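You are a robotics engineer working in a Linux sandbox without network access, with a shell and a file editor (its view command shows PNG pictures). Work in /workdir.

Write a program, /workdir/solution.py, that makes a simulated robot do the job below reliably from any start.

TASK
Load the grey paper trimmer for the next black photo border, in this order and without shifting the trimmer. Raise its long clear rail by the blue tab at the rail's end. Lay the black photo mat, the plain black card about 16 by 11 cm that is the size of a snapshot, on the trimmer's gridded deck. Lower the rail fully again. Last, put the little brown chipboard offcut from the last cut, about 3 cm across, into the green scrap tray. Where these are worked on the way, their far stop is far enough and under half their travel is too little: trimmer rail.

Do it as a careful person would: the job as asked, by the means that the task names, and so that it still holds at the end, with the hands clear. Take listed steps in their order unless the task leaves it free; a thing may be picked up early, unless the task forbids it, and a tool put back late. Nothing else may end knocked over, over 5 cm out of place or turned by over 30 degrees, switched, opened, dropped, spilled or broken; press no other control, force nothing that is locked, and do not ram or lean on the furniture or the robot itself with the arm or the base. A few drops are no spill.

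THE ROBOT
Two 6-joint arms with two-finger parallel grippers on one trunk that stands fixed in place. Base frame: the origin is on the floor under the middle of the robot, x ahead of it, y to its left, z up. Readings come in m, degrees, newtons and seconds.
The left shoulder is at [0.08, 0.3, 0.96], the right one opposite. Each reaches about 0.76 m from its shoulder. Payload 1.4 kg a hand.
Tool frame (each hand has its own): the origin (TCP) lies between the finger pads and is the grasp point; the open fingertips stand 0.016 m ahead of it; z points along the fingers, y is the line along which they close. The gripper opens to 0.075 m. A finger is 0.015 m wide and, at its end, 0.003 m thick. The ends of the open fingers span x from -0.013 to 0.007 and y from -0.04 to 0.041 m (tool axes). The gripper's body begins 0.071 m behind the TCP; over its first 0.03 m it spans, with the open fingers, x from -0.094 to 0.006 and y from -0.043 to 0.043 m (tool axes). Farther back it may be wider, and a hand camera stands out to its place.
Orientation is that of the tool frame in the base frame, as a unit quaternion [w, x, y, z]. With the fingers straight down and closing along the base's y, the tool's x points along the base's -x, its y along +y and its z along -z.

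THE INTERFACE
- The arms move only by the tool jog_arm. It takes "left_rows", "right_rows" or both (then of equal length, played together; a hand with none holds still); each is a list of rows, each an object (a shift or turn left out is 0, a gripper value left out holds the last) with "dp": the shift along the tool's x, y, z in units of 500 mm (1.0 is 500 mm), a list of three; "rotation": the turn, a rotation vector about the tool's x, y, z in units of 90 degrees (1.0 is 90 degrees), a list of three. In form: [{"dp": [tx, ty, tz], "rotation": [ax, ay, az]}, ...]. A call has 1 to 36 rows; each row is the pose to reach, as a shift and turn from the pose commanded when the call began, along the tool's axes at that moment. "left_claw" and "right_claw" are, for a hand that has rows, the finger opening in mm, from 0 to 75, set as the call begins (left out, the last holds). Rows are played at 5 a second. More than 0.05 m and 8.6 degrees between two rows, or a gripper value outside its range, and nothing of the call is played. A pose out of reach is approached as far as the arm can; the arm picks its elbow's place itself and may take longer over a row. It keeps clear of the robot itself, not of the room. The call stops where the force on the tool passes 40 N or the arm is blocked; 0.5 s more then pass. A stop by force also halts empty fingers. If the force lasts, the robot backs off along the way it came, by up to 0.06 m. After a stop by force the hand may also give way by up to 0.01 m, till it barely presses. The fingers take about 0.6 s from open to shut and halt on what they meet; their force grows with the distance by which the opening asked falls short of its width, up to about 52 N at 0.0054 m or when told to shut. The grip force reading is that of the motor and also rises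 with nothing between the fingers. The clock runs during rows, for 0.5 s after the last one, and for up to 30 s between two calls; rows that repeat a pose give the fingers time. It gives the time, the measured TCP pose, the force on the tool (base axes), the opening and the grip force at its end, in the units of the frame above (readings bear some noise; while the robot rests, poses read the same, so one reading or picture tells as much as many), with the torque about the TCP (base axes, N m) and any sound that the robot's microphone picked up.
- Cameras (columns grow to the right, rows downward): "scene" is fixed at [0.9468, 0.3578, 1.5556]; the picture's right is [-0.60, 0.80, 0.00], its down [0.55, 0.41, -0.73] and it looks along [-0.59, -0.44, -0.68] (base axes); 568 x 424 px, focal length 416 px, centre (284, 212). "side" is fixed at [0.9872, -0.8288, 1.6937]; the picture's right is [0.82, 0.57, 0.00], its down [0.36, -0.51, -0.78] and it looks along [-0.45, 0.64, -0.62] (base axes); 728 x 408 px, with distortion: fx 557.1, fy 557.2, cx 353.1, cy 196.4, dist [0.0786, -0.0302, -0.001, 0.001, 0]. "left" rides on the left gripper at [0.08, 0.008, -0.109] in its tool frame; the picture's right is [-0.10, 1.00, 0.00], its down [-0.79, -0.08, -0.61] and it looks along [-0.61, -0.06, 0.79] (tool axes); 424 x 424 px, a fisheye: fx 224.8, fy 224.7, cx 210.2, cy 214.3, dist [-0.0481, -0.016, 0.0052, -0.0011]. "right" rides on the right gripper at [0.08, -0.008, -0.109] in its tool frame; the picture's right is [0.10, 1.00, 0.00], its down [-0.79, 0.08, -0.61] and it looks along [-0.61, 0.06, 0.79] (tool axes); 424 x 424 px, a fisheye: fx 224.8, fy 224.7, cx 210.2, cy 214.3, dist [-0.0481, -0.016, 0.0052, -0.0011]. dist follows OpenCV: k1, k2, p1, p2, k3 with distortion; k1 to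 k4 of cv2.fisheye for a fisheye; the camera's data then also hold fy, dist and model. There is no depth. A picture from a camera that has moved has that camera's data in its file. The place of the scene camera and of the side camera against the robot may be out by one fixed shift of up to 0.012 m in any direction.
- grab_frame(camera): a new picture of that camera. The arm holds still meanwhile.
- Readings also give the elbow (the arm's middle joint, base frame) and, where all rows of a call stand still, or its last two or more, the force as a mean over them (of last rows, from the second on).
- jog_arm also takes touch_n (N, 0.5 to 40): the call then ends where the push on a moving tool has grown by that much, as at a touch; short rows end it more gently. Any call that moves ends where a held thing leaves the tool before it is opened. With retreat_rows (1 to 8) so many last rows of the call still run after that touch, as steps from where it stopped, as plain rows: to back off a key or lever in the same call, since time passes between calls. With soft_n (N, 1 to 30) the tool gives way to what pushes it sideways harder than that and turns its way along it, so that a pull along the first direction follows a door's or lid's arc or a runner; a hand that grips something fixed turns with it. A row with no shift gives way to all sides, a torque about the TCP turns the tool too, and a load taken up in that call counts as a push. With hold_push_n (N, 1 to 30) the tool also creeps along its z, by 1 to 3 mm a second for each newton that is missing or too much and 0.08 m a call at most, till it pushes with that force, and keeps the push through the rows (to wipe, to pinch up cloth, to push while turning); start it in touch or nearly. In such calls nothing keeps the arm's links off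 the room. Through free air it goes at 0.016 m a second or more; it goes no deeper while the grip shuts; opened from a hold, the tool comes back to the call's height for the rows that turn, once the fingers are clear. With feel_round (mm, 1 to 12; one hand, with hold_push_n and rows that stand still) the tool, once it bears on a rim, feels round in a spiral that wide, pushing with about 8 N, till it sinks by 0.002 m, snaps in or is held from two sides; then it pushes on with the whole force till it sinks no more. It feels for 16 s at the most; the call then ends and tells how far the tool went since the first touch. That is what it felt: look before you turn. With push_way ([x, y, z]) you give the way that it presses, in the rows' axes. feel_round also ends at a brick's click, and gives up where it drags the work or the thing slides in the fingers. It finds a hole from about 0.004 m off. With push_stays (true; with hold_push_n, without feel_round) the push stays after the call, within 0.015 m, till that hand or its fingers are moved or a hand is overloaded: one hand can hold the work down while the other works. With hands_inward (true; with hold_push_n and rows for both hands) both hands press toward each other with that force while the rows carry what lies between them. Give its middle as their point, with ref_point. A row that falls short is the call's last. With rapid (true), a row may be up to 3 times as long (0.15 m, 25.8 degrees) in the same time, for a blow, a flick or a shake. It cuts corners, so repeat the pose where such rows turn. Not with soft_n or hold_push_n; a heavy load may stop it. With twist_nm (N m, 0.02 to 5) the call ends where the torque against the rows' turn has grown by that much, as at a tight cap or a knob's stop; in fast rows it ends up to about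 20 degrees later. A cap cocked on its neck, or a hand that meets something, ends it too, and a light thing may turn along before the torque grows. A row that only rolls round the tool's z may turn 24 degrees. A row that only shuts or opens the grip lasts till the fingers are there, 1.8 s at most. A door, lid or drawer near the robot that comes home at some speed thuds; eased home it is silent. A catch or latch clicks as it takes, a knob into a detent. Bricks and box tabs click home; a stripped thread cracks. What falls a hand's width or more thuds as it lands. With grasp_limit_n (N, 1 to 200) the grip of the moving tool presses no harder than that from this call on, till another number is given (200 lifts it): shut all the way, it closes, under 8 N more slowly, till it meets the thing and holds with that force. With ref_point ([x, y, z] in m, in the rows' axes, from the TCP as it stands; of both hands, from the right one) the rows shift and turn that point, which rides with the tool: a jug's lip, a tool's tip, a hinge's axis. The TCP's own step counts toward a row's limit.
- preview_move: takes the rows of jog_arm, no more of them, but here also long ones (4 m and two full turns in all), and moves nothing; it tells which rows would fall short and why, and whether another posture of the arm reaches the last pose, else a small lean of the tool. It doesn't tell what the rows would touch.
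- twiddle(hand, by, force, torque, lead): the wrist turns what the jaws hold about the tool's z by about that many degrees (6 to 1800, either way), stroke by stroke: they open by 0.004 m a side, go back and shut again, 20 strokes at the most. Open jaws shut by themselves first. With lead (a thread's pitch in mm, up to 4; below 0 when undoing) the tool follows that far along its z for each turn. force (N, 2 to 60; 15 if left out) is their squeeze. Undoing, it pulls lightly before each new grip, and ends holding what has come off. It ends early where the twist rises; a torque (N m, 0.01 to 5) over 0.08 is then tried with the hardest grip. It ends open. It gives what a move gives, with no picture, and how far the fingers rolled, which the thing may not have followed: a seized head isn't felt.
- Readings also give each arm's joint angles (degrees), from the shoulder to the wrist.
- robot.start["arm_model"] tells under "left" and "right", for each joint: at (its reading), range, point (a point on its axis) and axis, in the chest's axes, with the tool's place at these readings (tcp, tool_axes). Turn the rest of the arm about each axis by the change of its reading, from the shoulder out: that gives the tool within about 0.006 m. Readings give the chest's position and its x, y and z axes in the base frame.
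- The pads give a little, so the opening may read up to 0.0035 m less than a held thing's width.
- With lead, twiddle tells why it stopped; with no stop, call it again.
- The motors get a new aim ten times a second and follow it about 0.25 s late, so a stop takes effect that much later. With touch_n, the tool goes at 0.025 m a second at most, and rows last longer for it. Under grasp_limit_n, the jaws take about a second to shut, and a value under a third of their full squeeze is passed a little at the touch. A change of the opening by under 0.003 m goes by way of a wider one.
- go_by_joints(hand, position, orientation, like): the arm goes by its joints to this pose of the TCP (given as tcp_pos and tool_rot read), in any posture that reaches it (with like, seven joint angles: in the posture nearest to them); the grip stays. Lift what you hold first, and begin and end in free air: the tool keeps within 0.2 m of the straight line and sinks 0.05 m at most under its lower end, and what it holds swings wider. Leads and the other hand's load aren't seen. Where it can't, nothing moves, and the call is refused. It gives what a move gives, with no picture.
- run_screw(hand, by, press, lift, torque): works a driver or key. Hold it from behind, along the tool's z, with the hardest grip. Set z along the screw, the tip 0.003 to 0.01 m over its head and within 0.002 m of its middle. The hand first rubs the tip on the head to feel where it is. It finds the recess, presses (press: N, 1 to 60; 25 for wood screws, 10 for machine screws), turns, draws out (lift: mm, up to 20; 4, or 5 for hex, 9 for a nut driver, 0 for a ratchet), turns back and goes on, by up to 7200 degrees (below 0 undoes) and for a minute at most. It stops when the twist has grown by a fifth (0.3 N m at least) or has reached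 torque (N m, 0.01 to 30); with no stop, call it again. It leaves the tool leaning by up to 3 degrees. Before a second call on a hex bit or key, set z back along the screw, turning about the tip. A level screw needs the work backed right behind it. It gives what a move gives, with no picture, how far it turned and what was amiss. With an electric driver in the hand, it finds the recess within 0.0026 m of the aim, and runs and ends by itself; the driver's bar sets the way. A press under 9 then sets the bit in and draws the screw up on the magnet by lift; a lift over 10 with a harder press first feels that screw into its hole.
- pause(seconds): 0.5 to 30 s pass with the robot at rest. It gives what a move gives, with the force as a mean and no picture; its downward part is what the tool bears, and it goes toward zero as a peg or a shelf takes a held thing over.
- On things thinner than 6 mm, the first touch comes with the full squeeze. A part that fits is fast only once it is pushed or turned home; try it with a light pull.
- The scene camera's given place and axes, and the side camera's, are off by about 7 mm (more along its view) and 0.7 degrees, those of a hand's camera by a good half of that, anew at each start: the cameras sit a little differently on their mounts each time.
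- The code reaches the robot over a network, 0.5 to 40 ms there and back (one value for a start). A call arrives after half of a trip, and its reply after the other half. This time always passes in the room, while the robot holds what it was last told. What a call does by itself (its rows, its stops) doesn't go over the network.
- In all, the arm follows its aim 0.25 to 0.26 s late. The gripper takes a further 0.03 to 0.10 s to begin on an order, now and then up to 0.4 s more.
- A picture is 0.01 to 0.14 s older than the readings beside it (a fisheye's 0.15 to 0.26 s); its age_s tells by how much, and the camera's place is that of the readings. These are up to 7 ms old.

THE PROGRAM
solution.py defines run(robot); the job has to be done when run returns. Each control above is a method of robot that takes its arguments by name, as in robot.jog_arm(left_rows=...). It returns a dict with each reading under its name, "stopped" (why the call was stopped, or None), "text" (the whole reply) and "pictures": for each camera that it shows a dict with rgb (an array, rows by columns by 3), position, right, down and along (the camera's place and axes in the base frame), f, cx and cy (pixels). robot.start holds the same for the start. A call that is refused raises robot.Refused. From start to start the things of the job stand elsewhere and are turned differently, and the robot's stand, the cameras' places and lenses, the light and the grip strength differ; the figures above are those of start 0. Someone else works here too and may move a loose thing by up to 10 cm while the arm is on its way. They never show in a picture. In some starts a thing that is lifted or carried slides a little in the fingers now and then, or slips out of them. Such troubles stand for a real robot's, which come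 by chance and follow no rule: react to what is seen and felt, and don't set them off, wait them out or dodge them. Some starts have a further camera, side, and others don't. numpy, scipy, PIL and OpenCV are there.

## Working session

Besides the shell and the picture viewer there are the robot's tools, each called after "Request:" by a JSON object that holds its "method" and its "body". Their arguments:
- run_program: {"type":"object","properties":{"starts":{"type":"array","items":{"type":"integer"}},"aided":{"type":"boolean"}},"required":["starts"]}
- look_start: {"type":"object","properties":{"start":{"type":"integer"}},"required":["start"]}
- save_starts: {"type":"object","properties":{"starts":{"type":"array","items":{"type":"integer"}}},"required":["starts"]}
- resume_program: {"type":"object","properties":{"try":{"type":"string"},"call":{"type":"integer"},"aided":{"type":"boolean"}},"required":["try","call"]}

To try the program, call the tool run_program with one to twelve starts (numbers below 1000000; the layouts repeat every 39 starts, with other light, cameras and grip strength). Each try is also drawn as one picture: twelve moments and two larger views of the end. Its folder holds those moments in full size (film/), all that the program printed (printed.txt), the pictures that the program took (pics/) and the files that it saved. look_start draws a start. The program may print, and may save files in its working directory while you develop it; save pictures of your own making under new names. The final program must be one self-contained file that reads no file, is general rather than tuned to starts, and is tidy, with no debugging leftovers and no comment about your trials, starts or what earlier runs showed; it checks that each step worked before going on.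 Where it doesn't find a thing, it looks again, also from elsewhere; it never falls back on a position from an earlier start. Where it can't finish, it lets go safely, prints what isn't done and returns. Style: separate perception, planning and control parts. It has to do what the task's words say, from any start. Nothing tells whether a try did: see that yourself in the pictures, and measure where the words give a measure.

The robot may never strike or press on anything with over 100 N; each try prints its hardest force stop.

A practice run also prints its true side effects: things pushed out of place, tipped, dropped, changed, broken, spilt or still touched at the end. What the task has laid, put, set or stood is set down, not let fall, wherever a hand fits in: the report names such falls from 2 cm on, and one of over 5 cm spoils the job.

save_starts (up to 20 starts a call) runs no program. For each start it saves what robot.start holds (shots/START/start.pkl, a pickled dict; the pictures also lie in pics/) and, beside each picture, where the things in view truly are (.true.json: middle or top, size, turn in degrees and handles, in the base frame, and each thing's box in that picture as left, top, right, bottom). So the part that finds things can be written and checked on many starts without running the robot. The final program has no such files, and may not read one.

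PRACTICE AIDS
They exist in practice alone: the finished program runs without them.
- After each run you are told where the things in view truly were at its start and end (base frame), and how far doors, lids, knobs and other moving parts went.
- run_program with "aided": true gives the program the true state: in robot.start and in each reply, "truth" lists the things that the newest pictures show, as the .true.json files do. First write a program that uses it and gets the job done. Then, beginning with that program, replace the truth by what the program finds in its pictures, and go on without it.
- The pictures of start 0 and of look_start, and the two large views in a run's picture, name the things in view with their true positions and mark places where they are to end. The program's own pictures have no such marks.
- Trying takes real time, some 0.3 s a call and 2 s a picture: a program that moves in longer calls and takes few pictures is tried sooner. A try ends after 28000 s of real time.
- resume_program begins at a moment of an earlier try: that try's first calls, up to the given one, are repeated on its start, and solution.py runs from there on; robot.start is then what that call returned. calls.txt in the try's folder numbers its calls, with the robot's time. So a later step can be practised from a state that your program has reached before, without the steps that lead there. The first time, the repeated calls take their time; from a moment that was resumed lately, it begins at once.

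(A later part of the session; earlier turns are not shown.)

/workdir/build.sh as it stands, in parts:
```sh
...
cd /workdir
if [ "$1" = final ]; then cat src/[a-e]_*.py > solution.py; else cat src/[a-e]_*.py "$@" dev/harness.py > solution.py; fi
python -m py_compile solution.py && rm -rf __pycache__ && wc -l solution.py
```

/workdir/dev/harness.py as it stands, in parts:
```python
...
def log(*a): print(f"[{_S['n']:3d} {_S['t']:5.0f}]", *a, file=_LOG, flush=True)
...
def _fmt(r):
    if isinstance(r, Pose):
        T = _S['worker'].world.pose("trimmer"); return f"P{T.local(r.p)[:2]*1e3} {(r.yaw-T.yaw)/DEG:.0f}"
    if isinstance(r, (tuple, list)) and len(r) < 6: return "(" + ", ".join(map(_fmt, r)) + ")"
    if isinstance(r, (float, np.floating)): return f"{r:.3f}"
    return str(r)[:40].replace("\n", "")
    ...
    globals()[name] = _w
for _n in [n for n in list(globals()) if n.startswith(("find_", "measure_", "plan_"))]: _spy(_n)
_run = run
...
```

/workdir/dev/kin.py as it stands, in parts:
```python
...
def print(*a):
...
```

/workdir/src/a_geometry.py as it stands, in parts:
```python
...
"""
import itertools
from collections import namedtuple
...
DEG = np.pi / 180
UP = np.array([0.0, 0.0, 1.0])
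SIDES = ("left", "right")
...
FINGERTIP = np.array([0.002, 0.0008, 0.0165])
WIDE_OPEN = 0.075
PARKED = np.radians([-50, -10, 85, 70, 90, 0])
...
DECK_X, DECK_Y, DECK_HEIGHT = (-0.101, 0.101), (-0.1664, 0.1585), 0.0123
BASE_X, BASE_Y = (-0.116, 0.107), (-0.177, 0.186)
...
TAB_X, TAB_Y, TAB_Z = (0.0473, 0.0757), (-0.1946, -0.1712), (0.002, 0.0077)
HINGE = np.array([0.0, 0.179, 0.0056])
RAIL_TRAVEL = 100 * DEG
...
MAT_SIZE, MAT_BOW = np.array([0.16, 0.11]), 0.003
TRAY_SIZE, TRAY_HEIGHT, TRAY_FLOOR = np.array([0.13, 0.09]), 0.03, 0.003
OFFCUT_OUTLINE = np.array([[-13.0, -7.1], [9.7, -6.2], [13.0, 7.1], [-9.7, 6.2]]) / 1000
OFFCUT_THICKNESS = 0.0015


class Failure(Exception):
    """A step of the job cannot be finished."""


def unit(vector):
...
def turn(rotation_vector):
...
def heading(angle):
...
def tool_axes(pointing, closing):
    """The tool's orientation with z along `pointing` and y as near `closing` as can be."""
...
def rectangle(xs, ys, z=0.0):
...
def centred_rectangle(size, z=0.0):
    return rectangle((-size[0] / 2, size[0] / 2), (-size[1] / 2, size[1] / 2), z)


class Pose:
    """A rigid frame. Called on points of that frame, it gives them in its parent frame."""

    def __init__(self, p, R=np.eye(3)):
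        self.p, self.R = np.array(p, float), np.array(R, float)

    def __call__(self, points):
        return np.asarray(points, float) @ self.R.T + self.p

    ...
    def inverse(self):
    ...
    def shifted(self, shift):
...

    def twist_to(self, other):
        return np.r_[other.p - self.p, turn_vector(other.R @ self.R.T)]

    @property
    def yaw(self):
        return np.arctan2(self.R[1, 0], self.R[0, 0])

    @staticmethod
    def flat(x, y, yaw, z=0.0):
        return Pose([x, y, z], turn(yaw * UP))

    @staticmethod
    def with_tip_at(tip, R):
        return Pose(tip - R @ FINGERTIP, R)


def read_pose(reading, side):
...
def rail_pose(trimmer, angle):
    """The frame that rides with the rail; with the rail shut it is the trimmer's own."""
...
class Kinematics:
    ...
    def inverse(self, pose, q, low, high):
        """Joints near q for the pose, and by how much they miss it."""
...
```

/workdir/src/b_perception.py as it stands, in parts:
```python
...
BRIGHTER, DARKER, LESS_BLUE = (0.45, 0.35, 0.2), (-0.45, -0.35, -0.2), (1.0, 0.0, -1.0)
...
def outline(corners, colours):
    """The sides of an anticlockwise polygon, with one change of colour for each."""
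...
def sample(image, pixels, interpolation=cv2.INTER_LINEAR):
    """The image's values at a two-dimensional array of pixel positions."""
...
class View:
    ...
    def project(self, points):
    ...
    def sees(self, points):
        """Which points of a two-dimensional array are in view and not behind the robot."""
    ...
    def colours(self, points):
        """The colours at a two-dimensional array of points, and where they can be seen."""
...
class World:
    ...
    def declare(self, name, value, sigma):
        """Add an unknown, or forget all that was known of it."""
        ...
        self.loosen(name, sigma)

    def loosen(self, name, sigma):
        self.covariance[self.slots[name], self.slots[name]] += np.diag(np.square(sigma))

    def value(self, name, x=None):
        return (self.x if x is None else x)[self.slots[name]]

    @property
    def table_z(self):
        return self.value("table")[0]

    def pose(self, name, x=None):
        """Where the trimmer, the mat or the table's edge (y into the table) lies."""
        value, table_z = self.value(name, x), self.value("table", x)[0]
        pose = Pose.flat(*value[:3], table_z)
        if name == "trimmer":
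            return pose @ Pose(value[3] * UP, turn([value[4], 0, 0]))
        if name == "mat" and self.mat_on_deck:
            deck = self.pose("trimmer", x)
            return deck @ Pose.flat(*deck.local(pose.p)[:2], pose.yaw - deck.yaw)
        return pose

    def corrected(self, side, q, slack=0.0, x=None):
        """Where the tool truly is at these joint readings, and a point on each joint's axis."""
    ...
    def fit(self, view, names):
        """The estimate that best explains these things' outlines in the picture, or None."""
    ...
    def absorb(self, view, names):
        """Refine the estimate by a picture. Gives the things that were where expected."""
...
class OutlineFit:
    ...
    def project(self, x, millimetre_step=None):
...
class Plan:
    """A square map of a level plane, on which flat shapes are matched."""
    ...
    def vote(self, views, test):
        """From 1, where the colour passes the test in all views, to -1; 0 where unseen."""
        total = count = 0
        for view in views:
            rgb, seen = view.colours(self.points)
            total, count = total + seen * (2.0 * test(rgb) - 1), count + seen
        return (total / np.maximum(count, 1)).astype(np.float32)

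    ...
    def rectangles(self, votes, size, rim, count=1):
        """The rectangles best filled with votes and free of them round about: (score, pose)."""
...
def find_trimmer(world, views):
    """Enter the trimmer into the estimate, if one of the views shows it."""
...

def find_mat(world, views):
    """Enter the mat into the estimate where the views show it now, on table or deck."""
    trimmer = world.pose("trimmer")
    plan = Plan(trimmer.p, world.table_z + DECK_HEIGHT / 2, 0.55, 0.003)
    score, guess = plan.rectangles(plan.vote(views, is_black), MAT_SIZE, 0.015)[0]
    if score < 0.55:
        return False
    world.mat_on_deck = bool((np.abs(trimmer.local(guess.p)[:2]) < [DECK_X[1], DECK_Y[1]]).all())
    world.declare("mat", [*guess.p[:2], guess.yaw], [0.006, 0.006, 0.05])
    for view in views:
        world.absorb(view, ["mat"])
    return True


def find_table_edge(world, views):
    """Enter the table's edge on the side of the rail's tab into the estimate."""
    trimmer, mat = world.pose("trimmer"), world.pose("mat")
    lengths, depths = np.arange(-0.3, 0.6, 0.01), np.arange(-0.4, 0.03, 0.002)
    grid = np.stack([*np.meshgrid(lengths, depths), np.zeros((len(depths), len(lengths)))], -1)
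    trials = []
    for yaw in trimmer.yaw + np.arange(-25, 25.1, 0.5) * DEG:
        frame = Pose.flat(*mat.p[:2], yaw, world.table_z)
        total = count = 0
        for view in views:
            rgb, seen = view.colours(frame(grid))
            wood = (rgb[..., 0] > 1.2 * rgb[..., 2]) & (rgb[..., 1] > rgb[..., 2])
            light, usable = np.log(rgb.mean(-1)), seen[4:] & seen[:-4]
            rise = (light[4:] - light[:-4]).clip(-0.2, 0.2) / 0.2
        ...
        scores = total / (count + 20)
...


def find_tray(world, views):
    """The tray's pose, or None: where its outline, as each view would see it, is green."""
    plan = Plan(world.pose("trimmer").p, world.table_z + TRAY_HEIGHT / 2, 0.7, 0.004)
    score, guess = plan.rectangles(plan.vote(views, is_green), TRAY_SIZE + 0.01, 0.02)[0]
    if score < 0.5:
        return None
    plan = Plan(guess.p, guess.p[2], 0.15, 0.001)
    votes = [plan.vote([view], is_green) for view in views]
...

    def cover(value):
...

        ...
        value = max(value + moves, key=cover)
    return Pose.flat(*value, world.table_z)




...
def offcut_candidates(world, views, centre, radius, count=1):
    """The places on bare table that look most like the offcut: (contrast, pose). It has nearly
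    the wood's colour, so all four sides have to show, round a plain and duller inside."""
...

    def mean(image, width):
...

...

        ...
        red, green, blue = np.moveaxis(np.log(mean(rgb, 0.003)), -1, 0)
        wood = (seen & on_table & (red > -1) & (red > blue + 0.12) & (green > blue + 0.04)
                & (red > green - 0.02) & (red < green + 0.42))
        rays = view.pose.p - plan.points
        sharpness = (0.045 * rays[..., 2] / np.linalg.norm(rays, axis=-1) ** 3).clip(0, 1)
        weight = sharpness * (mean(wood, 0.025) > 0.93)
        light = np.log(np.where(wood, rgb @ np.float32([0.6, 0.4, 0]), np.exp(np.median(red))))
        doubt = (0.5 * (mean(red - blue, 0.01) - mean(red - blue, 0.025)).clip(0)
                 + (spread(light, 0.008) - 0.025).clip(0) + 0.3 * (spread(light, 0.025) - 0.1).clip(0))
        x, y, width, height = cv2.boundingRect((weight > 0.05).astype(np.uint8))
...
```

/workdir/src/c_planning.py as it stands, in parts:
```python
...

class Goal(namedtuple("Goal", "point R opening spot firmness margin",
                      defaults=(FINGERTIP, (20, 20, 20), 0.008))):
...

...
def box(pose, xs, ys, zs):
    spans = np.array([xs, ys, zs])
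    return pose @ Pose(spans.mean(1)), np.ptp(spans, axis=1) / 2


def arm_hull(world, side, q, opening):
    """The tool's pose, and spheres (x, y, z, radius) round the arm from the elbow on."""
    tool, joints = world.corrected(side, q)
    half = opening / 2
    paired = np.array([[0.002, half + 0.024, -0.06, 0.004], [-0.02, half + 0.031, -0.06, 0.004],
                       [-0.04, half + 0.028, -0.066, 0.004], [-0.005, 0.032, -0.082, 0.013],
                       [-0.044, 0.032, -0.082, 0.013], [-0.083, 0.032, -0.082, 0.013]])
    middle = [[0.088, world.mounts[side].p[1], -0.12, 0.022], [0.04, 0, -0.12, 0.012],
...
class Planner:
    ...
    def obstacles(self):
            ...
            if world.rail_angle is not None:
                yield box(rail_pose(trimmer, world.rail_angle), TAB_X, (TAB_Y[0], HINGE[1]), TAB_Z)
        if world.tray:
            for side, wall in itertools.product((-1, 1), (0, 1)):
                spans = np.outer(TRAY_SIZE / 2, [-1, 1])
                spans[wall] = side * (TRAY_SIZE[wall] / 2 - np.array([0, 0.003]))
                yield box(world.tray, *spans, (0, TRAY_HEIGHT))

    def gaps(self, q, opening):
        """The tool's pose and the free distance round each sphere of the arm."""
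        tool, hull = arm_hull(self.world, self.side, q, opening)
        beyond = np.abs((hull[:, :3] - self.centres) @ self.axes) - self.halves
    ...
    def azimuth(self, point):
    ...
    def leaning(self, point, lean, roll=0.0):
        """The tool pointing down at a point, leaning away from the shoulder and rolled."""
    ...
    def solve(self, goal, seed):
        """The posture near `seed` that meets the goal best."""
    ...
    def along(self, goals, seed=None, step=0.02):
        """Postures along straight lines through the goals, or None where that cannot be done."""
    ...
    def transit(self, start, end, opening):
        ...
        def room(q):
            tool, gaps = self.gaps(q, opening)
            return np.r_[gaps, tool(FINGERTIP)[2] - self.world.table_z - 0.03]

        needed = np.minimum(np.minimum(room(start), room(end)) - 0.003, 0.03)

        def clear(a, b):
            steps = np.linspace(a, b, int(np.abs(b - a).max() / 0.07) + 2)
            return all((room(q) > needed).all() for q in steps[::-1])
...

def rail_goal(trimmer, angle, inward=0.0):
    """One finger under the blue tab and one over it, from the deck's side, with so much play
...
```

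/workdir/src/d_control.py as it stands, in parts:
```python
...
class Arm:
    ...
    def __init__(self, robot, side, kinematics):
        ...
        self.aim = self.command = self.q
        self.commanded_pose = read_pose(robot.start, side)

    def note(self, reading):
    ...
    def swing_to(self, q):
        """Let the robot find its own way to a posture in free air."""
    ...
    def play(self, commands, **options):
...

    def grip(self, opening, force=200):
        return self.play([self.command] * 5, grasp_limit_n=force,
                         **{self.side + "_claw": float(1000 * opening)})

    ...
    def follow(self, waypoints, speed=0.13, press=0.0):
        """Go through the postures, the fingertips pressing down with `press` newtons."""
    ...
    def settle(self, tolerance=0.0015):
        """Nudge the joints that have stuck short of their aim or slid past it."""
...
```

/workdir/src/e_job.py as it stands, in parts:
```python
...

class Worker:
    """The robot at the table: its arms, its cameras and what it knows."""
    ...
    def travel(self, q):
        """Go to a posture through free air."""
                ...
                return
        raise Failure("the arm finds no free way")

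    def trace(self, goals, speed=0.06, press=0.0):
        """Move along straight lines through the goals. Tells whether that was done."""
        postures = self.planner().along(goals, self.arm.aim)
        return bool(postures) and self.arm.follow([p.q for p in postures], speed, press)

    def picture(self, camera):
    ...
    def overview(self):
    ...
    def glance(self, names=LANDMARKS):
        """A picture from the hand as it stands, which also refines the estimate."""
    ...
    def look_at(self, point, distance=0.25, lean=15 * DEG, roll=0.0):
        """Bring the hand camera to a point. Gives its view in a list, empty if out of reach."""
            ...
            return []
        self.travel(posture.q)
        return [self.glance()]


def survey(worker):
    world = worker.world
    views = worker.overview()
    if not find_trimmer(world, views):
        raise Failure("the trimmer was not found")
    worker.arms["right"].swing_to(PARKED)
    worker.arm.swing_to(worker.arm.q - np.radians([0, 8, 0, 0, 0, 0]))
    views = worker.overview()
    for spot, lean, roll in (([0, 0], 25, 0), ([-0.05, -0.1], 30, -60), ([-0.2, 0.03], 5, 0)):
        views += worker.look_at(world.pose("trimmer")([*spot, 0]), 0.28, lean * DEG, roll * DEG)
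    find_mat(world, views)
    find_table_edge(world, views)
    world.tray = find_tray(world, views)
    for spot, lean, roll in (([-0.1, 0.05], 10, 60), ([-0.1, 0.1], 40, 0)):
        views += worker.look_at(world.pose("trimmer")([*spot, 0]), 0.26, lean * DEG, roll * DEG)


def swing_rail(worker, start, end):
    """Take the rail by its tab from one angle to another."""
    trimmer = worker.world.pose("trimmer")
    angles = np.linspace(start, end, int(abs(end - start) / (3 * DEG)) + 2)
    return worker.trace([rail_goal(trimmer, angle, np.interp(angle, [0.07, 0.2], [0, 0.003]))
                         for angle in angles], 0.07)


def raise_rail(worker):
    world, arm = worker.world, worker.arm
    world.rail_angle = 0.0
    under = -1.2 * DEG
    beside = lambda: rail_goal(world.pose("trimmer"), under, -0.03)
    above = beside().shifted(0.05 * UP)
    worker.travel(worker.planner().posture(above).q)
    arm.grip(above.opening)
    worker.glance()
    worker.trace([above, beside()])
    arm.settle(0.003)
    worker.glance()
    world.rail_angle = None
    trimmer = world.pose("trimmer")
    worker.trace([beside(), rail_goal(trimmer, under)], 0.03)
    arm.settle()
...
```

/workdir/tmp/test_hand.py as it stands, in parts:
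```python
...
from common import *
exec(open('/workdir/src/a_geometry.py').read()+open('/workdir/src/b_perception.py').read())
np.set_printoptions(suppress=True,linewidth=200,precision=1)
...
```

View /workdir/tmp/a.png

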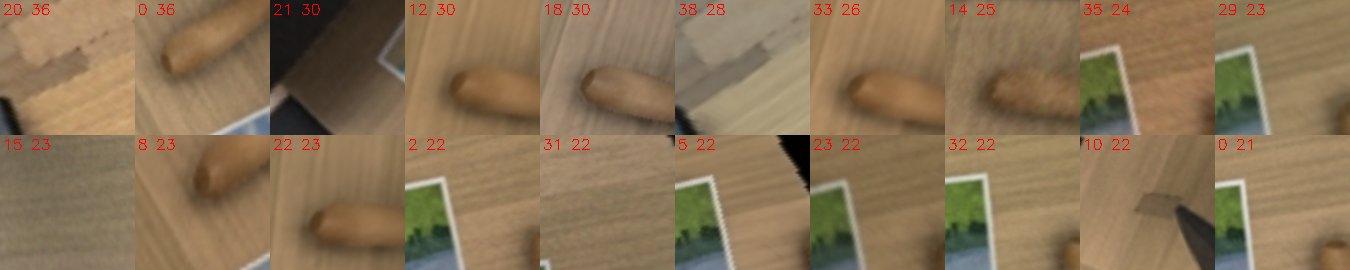

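```bash
cd /workdir && python - <<'E'
p='src/a_geometry.py'; s=open(p).read()
s=s.replace('HINGE = np.array','RAIL_X = (0.025, 0.095)\nHINGE = np.array')
s=s.replace('''class Failure(Exception):
    """A step of the job cannot be finished."""
''','''class Setback(Exception):
    """A move or a search did not succeed."""
''')
s=s.replace('''class Pose:''','''def outside(points, xs, ys):
    """How far points lie outside a rectangle, seen from above; below zero inside it."""
    x, y = np.moveaxis(points, -1, 0)[:2]
    return np.max([xs[0] - x, x - xs[1], ys[0] - y, y - ys[1]], axis=0)


def spans(size):
    return np.outer(size, [-0.5, 0.5])


def wrapped(angle, period=2 * np.pi):
    return (angle + period / 2) % period - period / 2


class Pose:''')
s=s.replace("    return rectangle((-size[0] / 2, size[0] / 2), (-size[1] / 2, size[1] / 2), z)","    return rectangle(*spans(size), z)")
s=s.replace('''
    @staticmethod
    def with_tip_at(tip, R):
        return Pose(tip - R @ FINGERTIP, R)
''','')
open(p,'w').write(s)

p='src/b_perception.py'; s=open(p).read()
a=s.index('def find_mat('); b=s.index('def find_table_edge(')
s=s[:a]+'''def find_mat(world, views):
    """Enter the mat into the estimate, if the views show a black card of just its size."""
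    trimmer = world.pose("trimmer")
    plan = Plan(trimmer.p, world.table_z + DECK_HEIGHT / 2, 0.55, 0.003)
    for score, guess in plan.rectangles(plan.vote(views, is_black), MAT_SIZE, 0.015, count=3):
        trial = copy.deepcopy(world)
        trial.expect_mat(guess)
        fits = [fit for view in views if score > 0.45 and (fit := trial.fit(view, ["mat"]))]
        if fits and max(fits, key=lambda fit: fit.score).agreement["mat"] > 0.75 or score > 0.8:
            world.expect_mat(guess)
            for view in views:
                world.absorb(view, ["mat"])
            return True
    return False


'''+s[b:]
s=s.replace('''    def value(self, name, x=None):''','''    def expect_mat(self, pose):
        self.mat_on_deck = outside(self.pose("trimmer").local(pose.p), BASE_X, BASE_Y) < 0
        self.declare("mat", [*pose.p[:2], pose.yaw], [0.006, 0.006, 0.05])

    def value(self, name, x=None):''')
s=s.replace('''        total = count = 0
        for view in views:
            rgb, seen = view.colours(self.points)''','''        total = count = np.zeros(self.points.shape[:2])
        for view in views:
            rgb, seen = view.colours(self.points)''')
s=s.replace('''    """The tray's pose, or None: where its outline, as each view would see it, is green."""''','''    """Enter the tray where its outline, as each view would see it, is green."""''')
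s=s.replace('''    if score < 0.5:
        return None
    plan = Plan(guess.p''','''    if score < 0.5:
        return False
    plan = Plan(guess.p''').replace('''    return Pose.flat(*value, world.table_z)
''','''    world.tray = Pose.flat(*value, world.table_z)
    return True


def measure_rail(world, views):
    """The rail's angle at which its tab is bluer than all round it, or None."""
    trimmer, angles = world.pose("trimmer"), np.arange(-1, 103, 0.2) * DEG
    corners = np.vstack([rectangle(TAB_X, TAB_Y, z) for z in TAB_Z])
    tabs = np.array([rail_pose(trimmer, angle)(corners) for angle in angles])
    scores = np.zeros(len(angles))
    for view in views:
        blueness = np.log(view.tones[..., 2] / view.tones[..., 0])
        for i in np.flatnonzero(view.sees(tabs).all(1)):
            hull = cv2.convexHull(view.project(tabs[i]).astype(np.float32))[:, 0]
            sides, middle = np.roll(hull, -1, 0) - hull, hull.mean(0)
            rim = hull + np.linspace(0.1, 0.9, 5)[:, None, None] * sides
            inner = sample(blueness, middle + 0.6 * (rim - middle)).mean(0)
            outer = sample(blueness, rim + 2.5 * unit(sides[:, ::-1] * [1, -1])).mean(0)
            lengths = np.linalg.norm(sides, axis=1)
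            scores[i] += (inner - outer).clip(-0.1, 0.08) @ lengths / np.sqrt(lengths.sum())
    best = np.flatnonzero(scores > 0.85 * scores.max())
    return angles[best[np.abs(best - scores.argmax()) < 15]].mean() if scores.max() > 0.2 else None
''')
s=s.replace('''        wood = (seen & on_table & (red > -1) & (red > blue + 0.12) & (green > blue + 0.04)
                & (red > green - 0.02) & (red < green + 0.42))''','''        brown = ((red > -1.1) & (red > blue + 0.12) & (green > blue + 0.04)
                 & (red > green - 0.02) & (red < green + 0.42))''')
s=s.replace('''        weight = sharpness * (mean(wood, 0.025) > 0.93)
        light = np.log(np.where(wood, rgb @ np.float32([0.6, 0.4, 0]), np.exp(np.median(red))))
        doubt = (0.5 * (mean(red - blue, 0.01) - mean(red - blue, 0.025)).clip(0)
                 + (spread''','''        weight = sharpness * (mean(seen & on_table, 0.025) > 0.93)
        light, tint = (np.where(brown, image, mean(image * brown, 0.025) / (mean(brown, 0.025) + 1e-4) + 0.08)
                       for image in (np.log(rgb @ np.float32([0.6, 0.4, 0])), red - blue))
        doubt = (0.5 * (mean(tint, 0.01) - mean(tint, 0.025)).clip(0) + 0.2 * mean(~brown, 0.008)
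                 + (spread''')
s=s.replace('''The places on bare table that look most like''','''The places on the table that look most like''')
open(p,'w').write(s)
p='src/a_geometry.py'; s=open(p).read()
s=s.replace('import itertools','import copy\nimport itertools'); open(p,'w').write(s)

p='src/c_planning.py'; s=open(p).read()
s=s.replace('''def arm_hull(world, side, q, opening):
    """The tool's pose, and spheres (x, y, z, radius) round the arm from the elbow on."""''','''def arm_hull(world, side, q, opening, tips=True):
    """The tool's pose, and spheres (x, y, z, radius) round the arm from the elbow on."""''')
s=s.replace('''    paired = np.array([[0.002, half + 0.024, -0.06, 0.004], [-0.02, half + 0.031, -0.06, 0.004],
                       [-0.04, half + 0.028, -0.066, 0.004], [-0.005, 0.032, -0.082, 0.013],
                       [-0.044, 0.032, -0.082, 0.013], [-0.083, 0.032, -0.082, 0.013]])''','''    ends = [[0.002, half + 0.002, 0.014, 0.003], [-0.006, half + 0.005, -0.02, 0.012]]
    paired = np.array([[0.002, half + 0.024, -0.06, 0.004], [-0.02, half + 0.031, -0.06, 0.004],
                       [-0.04, half + 0.028, -0.066, 0.004], [-0.005, 0.032, -0.082, 0.013],
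                       [-0.044, 0.032, -0.082, 0.013], [-0.083, 0.032, -0.082, 0.013]] + ends * tips)''')
s=s.replace('''    def gaps(self, q, opening):''','''    def gaps(self, q, opening, tips=False):''').replace('tool, hull = arm_hull(self.world, self.side, q, opening)','tool, hull = arm_hull(self.world, self.side, q, opening, tips)')
s=s.replace('''            tool, gaps = self.gaps(q, opening)
            return np.r_[gaps, tool(FINGERTIP)[2] - self.world.table_z - 0.03]
''','''            return self.gaps(q, opening, tips=True)[1]
''').replace('/ 0.07) + 2','/ 0.04) + 2').replace('- 0.003, 0.03)','- 0.003, 0.035)')
s=s.replace('world.rail_angle), TAB_X, (TAB_Y[0]','world.rail_angle), RAIL_X, (TAB_Y[0]')
s=s.replace('''    spans = np.array([xs, ys, zs])
    return pose @ Pose(spans.mean(1)), np.ptp(spans, axis=1) / 2''','''    return pose @ Pose(np.mean([xs, ys, zs], axis=1)), np.ptp([xs, ys, zs], axis=1) / 2''')
s=s.replace('''                spans = np.outer(TRAY_SIZE / 2, [-1, 1])
                spans[wall] = side * (TRAY_SIZE[wall] / 2 - np.array([0, 0.003]))
                yield box(world.tray, *spans, (0, TRAY_HEIGHT))''','''                extent = spans(TRAY_SIZE)
                extent[wall] = side * (TRAY_SIZE[wall] / 2 - np.array([0, 0.003]))
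                yield box(world.tray, *extent, (0, TRAY_HEIGHT))''')
a=s.index('def rail_goal(')
s=s[:a]+'''def rail_goal(trimmer, angle, finger):
    """The tab between the fingers, which come from the deck's side, and against the lower
    finger (-1) or the upper (1). There is so much play that they cannot drag the trimmer."""
    rail = rail_pose(trimmer, angle)
    dip = np.interp(angle, [3 * DEG, 40 * DEG], [27 * DEG, 8 * DEG])
    inward = np.interp(angle, [4 * DEG, 12 * DEG], [0.007, 0.01])
    point = rail([TAB_X[0], TAB_Y[0] + inward, np.interp(finger, [-1, 1], TAB_Z)])
    return Goal(point, rail.R @ tool_axes([np.cos(dip), 0.12, -np.sin(dip)], UP), TAB_OPENING,
                FINGERTIP + [0, finger * TAB_OPENING / 2, -0.015], (2, 5, 2), 0.006)


def plan_swing(trimmer, start, end):
    """Goals for turning the rail between two angles: the way in, the swing, the way out."""
    def finger(angle):
        # Near upright the rail has to be pulled down; lower, it sinks by its own weight.
        return -1 if end > start else np.interp(angle, [45 * DEG, 85 * DEG], [-1, 1])

    def way_out(angle):
        loose = rail_goal(trimmer, angle + 1.2 * DEG * finger(angle), finger(angle))
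        if angle > UPRIGHT:
            return [loose, loose.shifted(-0.075 * trimmer.R[:, 0])]
        rail = rail_pose(trimmer, angle)
        beside = loose.shifted(-0.03 * rail.R[:, 1])
        return [loose, beside, beside.shifted(0.06 * rail.R[:, 2])]

    angles = np.linspace(start, end, int(abs(end - start) / (3 * DEG)) + 2)
    way_in, leave = way_out(start)[::-1], way_out(end)
    return way_in, [way_in[-1], *(rail_goal(trimmer, a, finger(a)) for a in angles)], leave


def sideways(bearing, dip, flip):
    """The tool pointing along a bearing and a little down, one finger over the other."""
    return tool_axes(np.cos(dip) * heading(bearing) - np.sin(dip) * UP, flip * UP)


Slide = namedtuple("Slide", "cost q goals target")


def plan_slide(planner, route, on_deck):
    """How shut fingertips can slide the mat through the poses of a route, or None."""
    trimmer, edge = planner.world.pose("trimmer"), planner.world.pose("edge")
    spots = itertools.product((0, 0.03, -0.03, 0.06, -0.06), (0, 0.038, -0.038), [0])
    best = None
    for spot, roll in itertools.product(sorted(spots, key=np.linalg.norm), (0, 1, -1)):
        if best and np.linalg.norm(spot) > best.cost:
            break
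        points = np.array([mat(spot) for mat in route])
        local = trimmer.local(points) * [1, 1, 0]
        if on_deck:
            points, supported = trimmer(local), outside(local, DECK_X, DECK_Y) < -0.003
        else:
            points[:, 2], supported = edge.p[2], outside(local, BASE_X, BASE_Y) > 0.03
        if not supported.all() or edge.local(points)[:, 1].min() < 0.012:
            continue
        first = Goal(points[0], planner.leaning(points[0], 0, roll), 0, FINGERTIP, (1, 1, 3), 0.015)
        posture = planner.posture(first)
        R = planner.gaps(posture.q, 0)[0].R
        goals = [first._replace(point=point, R=turn((mat.yaw - route[0].yaw) * UP) @ R, firmness=(6, 6, 6))
                 for point, mat in zip(points, route)]
        if path := planner.along([goals[0].shifted(HOVER), *goals], posture.q, 0.05):
            cost = np.linalg.norm(spot) + 0.004 * (posture.cost + path[-1].cost)
            if not best or cost < best.cost:
                best = Slide(cost, path[0].q, goals, route[-1])
    return best


def plan_slide_on_deck(planner):
    """A slide that brings the mat square onto the deck, if some of it lies there already."""
    mat, trimmer = planner.world.pose("mat"), planner.world.pose("trimmer")
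    yaw = mat.yaw + wrapped(trimmer.yaw - mat.yaw, np.pi / 2)
    middle = trimmer([0, trimmer.local(mat.p)[1].clip(-0.04, 0.02), 0])
    return plan_slide(planner, [mat, Pose.flat(*middle[:2], yaw, middle[2])], True)


def route_clearance(world, route):
    """The least distance from the sliding mat to the other things, once it is under way."""
    others = [world.pose("trimmer")(outline(rectangle(BASE_X, BASE_Y), [DARKER] * 4).points)]
    if world.tray:
        others.append(world.tray(outline(centred_rectangle(TRAY_SIZE), [DARKER] * 4).points))
    if world.offcut:
        others.append(world.offcut(np.c_[OFFCUT_OUTLINE, np.zeros(4)]))
    steps = np.vstack([np.linspace([*a.p[:2], a.yaw], [*b.p[:2], a.yaw + wrapped(b.yaw - a.yaw)], 15)
                       for a, b in zip(route, route[1:])])
    gaps = [outside(Pose.flat(*step).local(np.vstack(others)), *spans(MAT_SIZE)).min() for step in steps]
    return min(gaps) - min(gaps[0] - 0.002, 0.006)


def plan_slide_to_edge(planner):
    """A slide past the other things to where the mat overhangs the table and can be pinched."""
    world = planner.world
    edge = world.pose("edge")
    mat = edge.inverse() @ world.pose("mat")
    (x, y, _), trimmer_x = mat.p, edge.local(world.pose("trimmer").p)[0]
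    away, square = np.sign(x - trimmer_x), mat.yaw - wrapped(mat.yaw, np.pi)
    end_y = MAT_SIZE[1] / 2 - OVERHANG
    for end_x in trimmer_x + away * np.array([0.21, 0.23, 0.25, 0.28]):
        wide_x = x + away * 0.04
        detours = ([], [(x, end_y)], [(end_x, y)], [(wide_x, y), (wide_x, end_y)])
        routes = [[edge @ mat, *(edge @ Pose.flat(*point, square) for point in [*vias, (end_x, end_y)])]
                  for vias in detours]
        routes = [route for route in routes if route_clearance(world, route) > 0]
        if routes and plan_pinch(planner, routes[0][-1]):
            for route in routes:
                if slide := plan_slide(planner, route, False):
                    return slide
    return None


def overhang(edge, mat, along):
    """How far the mat stands out over the table's edge at a place along that edge."""
    depths = np.arange(0, 0.12, 0.0005)
    points = mat.local(edge([[along, -depth, 0] for depth in depths]))
    return depths[outside(points, *spans(MAT_SIZE)) < 0].max(initial=0)


Pinch = namedtuple("Pinch", "q way_in tilt held")


def plan_pinch(planner, mat):
    """How to get one finger under the overhanging mat and tilt the mat up until it lies
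    nearly along the fingers, so that they can shut without creasing it. Or None."""
    def cost(choice):
        incline, slant, offset, _ = choice
        return incline + 0.5 * abs(slant) + 400 * abs(offset)

    edge, depth = planner.world.pose("edge"), 0.022
    middle, inward = edge.local(mat.p)[0], edge.R[:, 1]
    pivot = edge([0, edge.local(mat(centred_rectangle(MAT_SIZE)))[:, 1].max(), 0])
    choices = itertools.product((12, 24, 34, 43, 52, 60), (0, -20, 20), (0, 0.033, -0.033), (1, -1))
    for choice in sorted(choices, key=cost):
        (incline, slant), (offset, flip) = np.radians(choice[:2]), choice[2:]
        free = overhang(edge, mat, middle + offset)
        if free < depth + 0.005:
            continue
        flat = sideways(edge.yaw + np.pi / 2 + slant, 0, flip)
        opening = (depth * np.sin(incline) + 0.024) / np.cos(incline)
        rim, spot = edge([middle + offset, -free, 0]), FINGERTIP - [0, flip * opening / 2, depth]
        under = Goal(rim - 0.007 * UP, turn(-incline * edge.R[:, 0]) @ flat, opening, spot, (30, 30, 30), 0.01)
        before = under.shifted(-depth * under.R[:, 2] - 0.01 * inward)
        posture = planner.posture(before)
        if not posture.feasible or posture.cost > 8:
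            continue
        above = before.shifted(HOVER)._replace(firmness=(8, 4, 4))
        tilted = under._replace(point=pivot + turn(-max(incline - 20 * DEG, 0) * edge.R[:, 0]) @ (rim - pivot))
        path = planner.along([before, above], posture.q, 0.03)
        if path and planner.along([before, under, tilted], posture.q, 0.03):
            held = Pose(rim - flat @ (spot * [1, 0, 1]), flat).inverse() @ mat
            return Pinch(path[-1].q, [above, before, under], [under, tilted], held)
    return None


def plan_carry(planner, q, held):
    """Goals that carry the mat, whose pose in the tool frame is `held`, low over the table
    and lay it on the middle of the deck, and the goals of the way out. Or None."""
    tool, trimmer = planner.gaps(q, 0)[0], planner.world.pose("trimmer")
    flip = np.sign(tool.R[2, 1])
    bearing = tool.yaw - flip * np.pi / 2
    skew = (Pose(np.zeros(3), sideways(0, 0, flip)) @ held).yaw
    far_edge = np.r_[held.p[:2], held(centred_rectangle(MAT_SIZE))[:, 2].max()]
    now = Goal(tool(far_edge), tool.R, 0, far_edge, (15, 3, 3), 0.01)
    raised = now.shifted((trimmer.p[2] + 0.016 - now.point[2]) * UP)._replace(R=sideways(bearing, 12 * DEG, flip))
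    swings = [wrapped(trimmer.yaw + quarter * np.pi / 2 - skew - bearing) for quarter in range(4)]
    for quarter in sorted(range(4), key=lambda i: abs(swings[i]) + 2 * (i % 2 == 0)):
        final = bearing + swings[quarter]
        flat = sideways(final, 0, flip)
        # The finger under the mat draws it back a little as it is pulled out.
        laid = Pose(trimmer.p - flat @ held.p + 0.01 * heading(final), flat)
        over = raised._replace(point=laid(far_edge) + 0.016 * UP, R=sideways(final, 14 * DEG, flip))
        down = Goal(laid(FINGERTIP) + 0.015 * UP, sideways(final, 25 * DEG, flip), 0.018,
                    FINGERTIP, (30, 6, 6), 0.003)
        path = planner.along([now, raised, over, down], q, 0.04)
        if path and path[-1].cost < 8:
            back = down.shifted(-0.035 * heading(final))
            return [now, raised, over, down], [down, back, back.shifted(HOVER)]
    return None


Pick = namedtuple("Pick", "cost q goal")


def plan_pick(planner):
    """The best way to set both fingertips on the table, one on each side of the offcut."""
    offcut, picks = planner.world.offcut, []
    for (normal, width), flip, slant in itertools.product(OFFCUT_GRIPS, (0, np.pi), (0, -0.25, 0.25)):
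        R = tool_axes(-UP, heading(offcut.yaw + normal + flip + slant))
        goal = Goal(offcut.p, R, width + 0.013 + 0.012 * abs(slant), FINGERTIP, (0, 120, 2), 0.01)
        posture = planner.posture(goal)
        above = planner.solve(goal.shifted(HOVER), posture.q)
        if posture.feasible and above.feasible and posture.cost < 6:
            tips = planner.gaps(planner.solve(goal.shifted(0.012 * UP), posture.q).q, goal.opening, True)[1]
            cost = posture.cost + 80 * width + 4 * abs(slant) + 600 * max(0.008 - tips.min(), 0)
            picks.append(Pick(cost, above.q, goal))
    return sorted(picks, key=lambda pick: pick.cost)


def plan_drop(planner, q):
    """Goals that take the held offcut over the tray's wall and down to its floor. Or None."""
    tray, tool = planner.world.tray, planner.gaps(q, 0)[0]
    here = Goal(tool(FINGERTIP), tool.R, 0.025, FINGERTIP, (1, 3, 3), 0.008)
    nearer = -heading(planner.azimuth(tray.p)) @ tray.R * np.r_[TRAY_SIZE / 2 - 0.03, 0]
    for shift in (0, 0.5, 1, -0.5, -1):
        floor = tray(shift * nearer + (TRAY_FLOOR + 0.002) * UP)
        swing = turn((planner.azimuth(floor) - planner.azimuth(here.point)) * UP)
        down = here._replace(point=floor, R=swing @ tool.R)
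        goals = [here, down.shifted((here.point[2] - floor[2]) * UP), down]
        if planner.along(goals, q, 0.04):
            return goals
    return None
'''
s=s.replace('class Goal(','''HOVER = 0.042 * UP
OVERHANG = 0.035
TAB_OPENING = 0.028
UPRIGHT = 45 * DEG


class Goal(''')
open(p,'w').write(s)
p='src/a_geometry.py'; s=open(p).read()
s=s.replace('OFFCUT_THICKNESS =','OFFCUT_GRIPS = ((92 * DEG, 0.0135), (-14 * DEG, 0.022))\nOFFCUT_THICKNESS ='); open(p,'w').write(s)

p='src/e_job.py'; s=open(p).read()
s=s.replace('raise Failure("the arm finds no free way")','raise Setback("the arm finds no free way")')
s=s.replace('''        """Move along straight lines through the goals. Tells whether that was done."""
        postures = self.planner().along(goals, self.arm.aim)
        return bool(postures) and self.arm.follow([p.q for p in postures], speed, press)
''','''        """Move along straight lines through the goals."""
        postures = required(self.planner().along(goals, self.arm.aim), "a move is out of reach")
        required(self.arm.follow([p.q for p in postures], speed, press), "a move was cut short")

    def back_off(self):
        """Set down whatever is held, and draw the hand back into free air."""
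        def here(opening):
            tool = self.world.tool(self.arm.state)
            return Goal(tool(FINGERTIP), tool.R, opening, FINGERTIP, (3, 3, 3), 0.003)

        def nearest(goal):
            self.arm.follow([self.planner().solve(goal, self.arm.aim).q], 0.05)

        if self.arm.holding:
            goal = here(0.02)
            on_deck = outside(self.world.pose("trimmer").local(goal.point), BASE_X, BASE_Y) < 0.01
            level = self.world.table_z + on_deck * DECK_HEIGHT + 0.012
            nearest(goal.shifted((level - goal.point[2]) * UP))
            self.arm.grip(self.arm.opening + 0.014)
        goal = here(self.arm.opening)
        nearest(goal.shifted(0.03 * UP - 0.04 * goal.R[:, 2]))
''')
s=s.replace('''class Worker:''','''def required(result, complaint):
    if not result:
        raise Setback(complaint)
    return result


class Worker:''')
s=s.replace('''        self.travel(posture.q)
        return [self.glance()]
''','''        self.travel(posture.q)
        if self.arm.opening < WIDE_OPEN - 0.005:
            self.arm.grip(WIDE_OPEN)
        return [self.glance()]

    def viewpoints(self, near):
        """Places to look at, all over the table within reach, beginning near a point."""
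        steps = 0.13 * np.array(list(itertools.product(range(-5, 6), range(-5, 6), [0])))
        points = near + np.array(sorted(steps, key=np.linalg.norm)) @ self.world.pose("trimmer").R.T
        points[:, 2] = self.world.table_z
        reach = np.linalg.norm((points - self.arm.kinematics.points[0])[:, :2], axis=1)
        useful = (reach > 0.2) & (reach < 0.75)
        if "edge" in self.world.slots:
            useful &= self.world.pose("edge").local(points)[:, 1] > 0
        return [near, *points[1:][useful[1:]][:14]]
''')
a=s.index('def survey(')
s=s[:a]+'''def survey(worker):
    """Find the things, and learn the arm's errors from pictures in varied postures."""
    world, views = worker.world, worker.overview()
    for arm in worker.arms.values():
        arm.swing_to(PARKED)
    views += worker.overview()
    required(find_trimmer(world, views) or find_trimmer(world, [*map(worker.picture, SIDES)]),
             "the trimmer was not found")
    views = views[len(worker.fixed_cameras):]
    for spot, lean, roll in (([0, 0], 25, 0), ([-0.05, -0.1], 30, -60), ([-0.1, 0.05], 5, 60),
                             ([-0.1, 0.1], 40, 0), ([-0.1, 0], 0, 0)):
        views += worker.look_at(world.pose("trimmer")([*spot, 0]), 0.28, lean * DEG, roll * DEG)
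    find_tray(world, views)
    find_mat(world, views)
    views += locate_mat(worker)
    required(find_table_edge(world, views), "the table's edge was not found")


def locate_mat(worker):
    """Measure the mat from close by, searching for it if need be. Gives the view of it."""
    world = worker.world
    for point in worker.viewpoints(world.pose("mat" if "mat" in world.slots else "trimmer").p):
        views = worker.look_at(point, 0.25, 5 * DEG)
        seen = find_mat(world, views)
        if seen and np.linalg.norm(world.pose("mat").p - point) < 0.05:
            return views
        if seen or find_mat(world, views + worker.overview()):
            for roll in (0, 1, -1):
                views = worker.look_at(world.pose("mat").p, 0.25, 5 * DEG, roll)
                if find_mat(world, views):
                    return views
    raise Setback("the mat was not found")


def locate_tray(worker):
    world = worker.world
    for point in worker.viewpoints((world.tray or world.pose("trimmer")).p):
        views = worker.look_at(point, 0.27)
        if find_tray(world, views + worker.overview()):
            if np.linalg.norm(world.tray.p - point) > 0.05:
                find_tray(world, views + worker.look_at(world.tray.p, 0.27))
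            return
    raise Setback("the tray was not found")


def measure_offcut(world, views, near, least=0.035):
    """Enter the offcut's exact pose, if the views show it near a point."""
    contrast, pose = offcut_candidates(world, views, near, 0.035)[0]
    if contrast > least:
        world.offcut = Pose.flat(*pose.p[:2], pose.yaw, world.table_z)
    return contrast if contrast > least else 0


def locate_offcut(worker):
    """Search the table for the offcut and check each likely place from close by."""
    world, rejected = worker.world, []
    start = world.offcut.p if world.offcut else (world.pose("mat").p + (world.tray or world.pose("mat")).p) / 2
    for point in worker.viewpoints(start):
        views = worker.look_at(point, 0.23)
        for contrast, pose in offcut_candidates(world, views, point, 0.22, count=3):
            if contrast < 0.028 or any(np.linalg.norm(pose.p - other) < 0.015 for other in rejected):
                continue
            close = [view for roll in (-0.6, 0.6) for view in worker.look_at(pose.p, 0.2, 10 * DEG, roll)]
            if measure_offcut(world, close, pose.p):
                return True
            rejected.append(pose.p)
    return False


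def locate_rail(worker):
    """Measure the trimmer's place and the rail's angle, looking first where the tab should be."""
    world = worker.world
    world.loosen("trimmer", [0.002, 0.002, 0.01, 0, 0.002])
    worker.look_at(world.pose("trimmer")([0, -0.05, 0]), 0.27, 25 * DEG)
    expected = world.rail_angle
    for angle in (expected, 0, RAIL_TRAVEL, 0.75 * RAIL_TRAVEL):
        way_in = plan_swing(world.pose("trimmer"), angle, RAIL_TRAVEL - angle)[0]
        worker.travel(worker.planner().posture(way_in[0].shifted(-0.02 * world.pose("trimmer").R[:, 0])).q)
        found = measure_rail(world, [worker.glance(), *worker.overview()])
        if found is not None:
            world.rail_angle = found.clip(0, RAIL_TRAVEL) if found > 0.8 * DEG else 0.0
            return world.rail_angle
    raise Setback("the rail's tab was not found")


def turn_rail(worker, end):
    world, arm, start = worker.world, worker.arm, worker.world.rail_angle
    way_in = plan_swing(world.pose("trimmer"), start, end)[0]
    worker.travel(worker.planner().posture(way_in[0]).q)
    arm.grip(2 * TAB_OPENING if start > UPRIGHT else TAB_OPENING)
    worker.trace(way_in[:-1])
    arm.settle(0.003)
    worker.glance()
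    way_in, swing, way_out = plan_swing(world.pose("trimmer"), start, end)
    world.rail_angle = None
    try:
        worker.trace(way_in[-2:], 0.03)
        arm.settle(0.0025)
        arm.grip(TAB_OPENING)
        worker.trace(swing, 0.08)
        if end > UPRIGHT:
            arm.grip(2 * TAB_OPENING)
        worker.trace([swing[-1], *way_out], 0.05)
    finally:
        world.rail_angle = end


def slide_mat(worker, slide, press):
    world, goals = worker.world, slide.goals
    worker.travel(slide.q)
    if "mat" not in worker.glance().confirmed:
        was = world.pose("mat")
        find_mat(world, [worker.glance(), *worker.overview()])
        required(np.linalg.norm(world.pose("mat").p - was.p) < 0.015, "the mat has been moved")
    worker.arm.grip(0, 10)
    worker.trace([goals[0].shifted(HOVER), goals[0]], 0.04)
    worker.trace(goals[:1], press=press)
    world.expect_mat(slide.target)
    worker.trace(goals, 0.04, press)
    worker.trace([goals[-1], goals[-1].shifted(HOVER)], 0.15)


def carry_mat(worker, pinch):
    world, arm = worker.world, worker.arm
    arm.grip(pinch.tilt[0].opening)
    worker.travel(pinch.q)
    worker.glance()
    worker.trace(pinch.way_in[:2], 0.05)
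    arm.settle(0.0025)
    worker.glance()
    world.loosen("mat", [0.005, 0.005, 0.05])
    worker.trace(pinch.way_in[1:], 0.03)
    arm.settle(0.0025)
    worker.trace(pinch.tilt, 0.04)
    worker.glance(["trimmer"])
    arm.grip(0, 30)
    worker.glance(["trimmer"])
    required(arm.holding, "the fingers missed the mat")
    carry, way_out = required(plan_carry(worker.planner(), arm.aim, pinch.held), "the deck is out of reach")
    worker.trace(carry)
    required(arm.holding, "the mat slipped out of the fingers")
    world.expect_mat(world.tool(arm.state) @ pinch.held)
    arm.grip(way_out[0].opening)
    worker.trace(way_out, 0.05)


def mat_lies_on_deck(worker):
    locate_mat(worker)
    corners = worker.world.pose("mat")(centred_rectangle(MAT_SIZE))
    return outside(worker.world.pose("trimmer").local(corners), DECK_X, (DECK_Y[0], 0.135)).max() < -0.008


def advance_mat(worker):
    """Do the next thing that brings the mat nearer to its place on the deck."""
    planner = worker.planner()
    if slide := plan_slide_on_deck(planner):
        slide_mat(worker, slide, 1.5)
    elif pinch := plan_pinch(planner, worker.world.pose("mat")):
        carry_mat(worker, pinch)
    else:
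        slide_mat(worker, required(plan_slide_to_edge(planner), "the mat cannot be slid to the edge"), 2.5)


def offcut_lies_in_tray(worker):
    world = worker.world
    locate_tray(worker)
    required(locate_offcut(worker), "the offcut was not found")
    return outside(world.tray.local(world.offcut.p), *spans(TRAY_SIZE)) < -0.004


def bin_offcut(worker):
    world, arm = worker.world, worker.arm
    pick = required(plan_pick(worker.planner()), "the offcut is out of reach")[0]
    worker.travel(pick.q)
    required(measure_offcut(world, [worker.glance()], world.offcut.p, 0.02), "the offcut has been moved")
    goal = pick.goal._replace(point=world.offcut.p)
    near = goal.shifted(0.007 * UP)
    arm.grip(goal.opening)
    worker.trace([goal.shifted(HOVER), near], 0.04)
    arm.settle()
    worker.glance()
    worker.trace([near, goal], 0.02)
    worker.trace([goal], press=1.5)
    worker.glance([])
    arm.grip(0, 10)
    worker.glance([])
    required(arm.holding, "the fingers missed the offcut")
    worker.trace([goal, goal.shifted(HOVER)], 0.05)
    worker.glance([])
    goals = required(plan_drop(worker.planner(), arm.aim), "the tray is out of reach")
    worker.trace(goals[:2])
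    worker.glance([])
    worker.trace(goals[1:], 0.03)
    required(arm.holding, "the offcut slipped out of the fingers")
    world.offcut = Pose.flat(*goals[-1].point[:2], 0, world.table_z)
    worker.glance([])
    arm.grip(arm.opening + 0.01)
    worker.trace(goals[:0:-1], 0.05)


STEPS = (
    ("raise the rail", lambda worker: locate_rail(worker) > RAIL_TRAVEL - 6 * DEG,
     lambda worker: turn_rail(worker, RAIL_TRAVEL), 4),
    ("lay the mat on the deck", mat_lies_on_deck, advance_mat, 12),
    ("lower the rail", lambda worker: locate_rail(worker) == 0, lambda worker: turn_rail(worker, 0.0), 4),
    ("put the offcut into the tray", offcut_lies_in_tray, bin_offcut, 3),
)


def accomplish(worker, is_done, act, tries):
    """Look and act in turn until the pictures show that the step is done."""
    trouble = Setback("it did not succeed")
    for tries_left in range(tries, -1, -1):
        try:
            if is_done(worker):
                return
            if tries_left:
                act(worker)
        except (Setback, worker.robot.Refused) as error:
            log("SETBACK", error)
            trouble = error
            worker.back_off()
    raise trouble


def run(robot):
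    worker, remaining = Worker(robot), list(STEPS)
    try:
        survey(worker)
        locate_offcut(worker)
        while remaining:
            accomplish(worker, *remaining[0][1:])
            remaining.pop(0)
        worker.travel(PARKED)
    except (Setback, robot.Refused) as error:
        for name, *_ in remaining:
            print(f"Not done: {name}")
        print(f"Stopped because {error}")
'''
open(p,'w').write(s)
p='src/d_control.py'; s=open(p).read()
s=s.replace('''        self.commanded_pose = read_pose(robot.start, side)
''','''        self.commanded_pose, self.commanded_opening = read_pose(robot.start, side), self.opening
''').replace('''    def grip(self, opening, force=200):
        return self.play([self.command] * 5, grasp_limit_n=force,
                         **{self.side + "_claw": float(1000 * opening)})''','''    @property
    def holding(self):
        return self.commanded_opening == 0 and self.opening > 0.0006

    def grip(self, opening, force=200):
        if opening != self.commanded_opening:
            self.commanded_opening = opening
            self.play([self.command] * 6, grasp_limit_n=force,
                      **{self.side + "_claw": float(1000 * min(opening, WIDE_OPEN))})''')
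open(p,'w').write(s)
p='dev/harness.py'; s=open(p).read()
s=s.replace('''    if isinstance(r, (tuple, list)) and len(r) < 6''','''    if isinstance(r, Goal): return f"G{-np.degrees(np.arcsin(r.R[2,2])):.0f}"
    if isinstance(r, (tuple, list)) and len(r) > 5: return _fmt(r[:1]) + f"..{len(r)}"
    if isinstance(r, (tuple, list)) and len(r) < 6''').replace('("find_", "measure_", "plan_"))]','("find_", "measure_", "plan_", "offcut_cand")) and n not in ("plan_swing", "plan_slide", "measure_offcut")]')
open(p,'w').write(s)
E
./build.sh
```

```text
1666 solution.py
```

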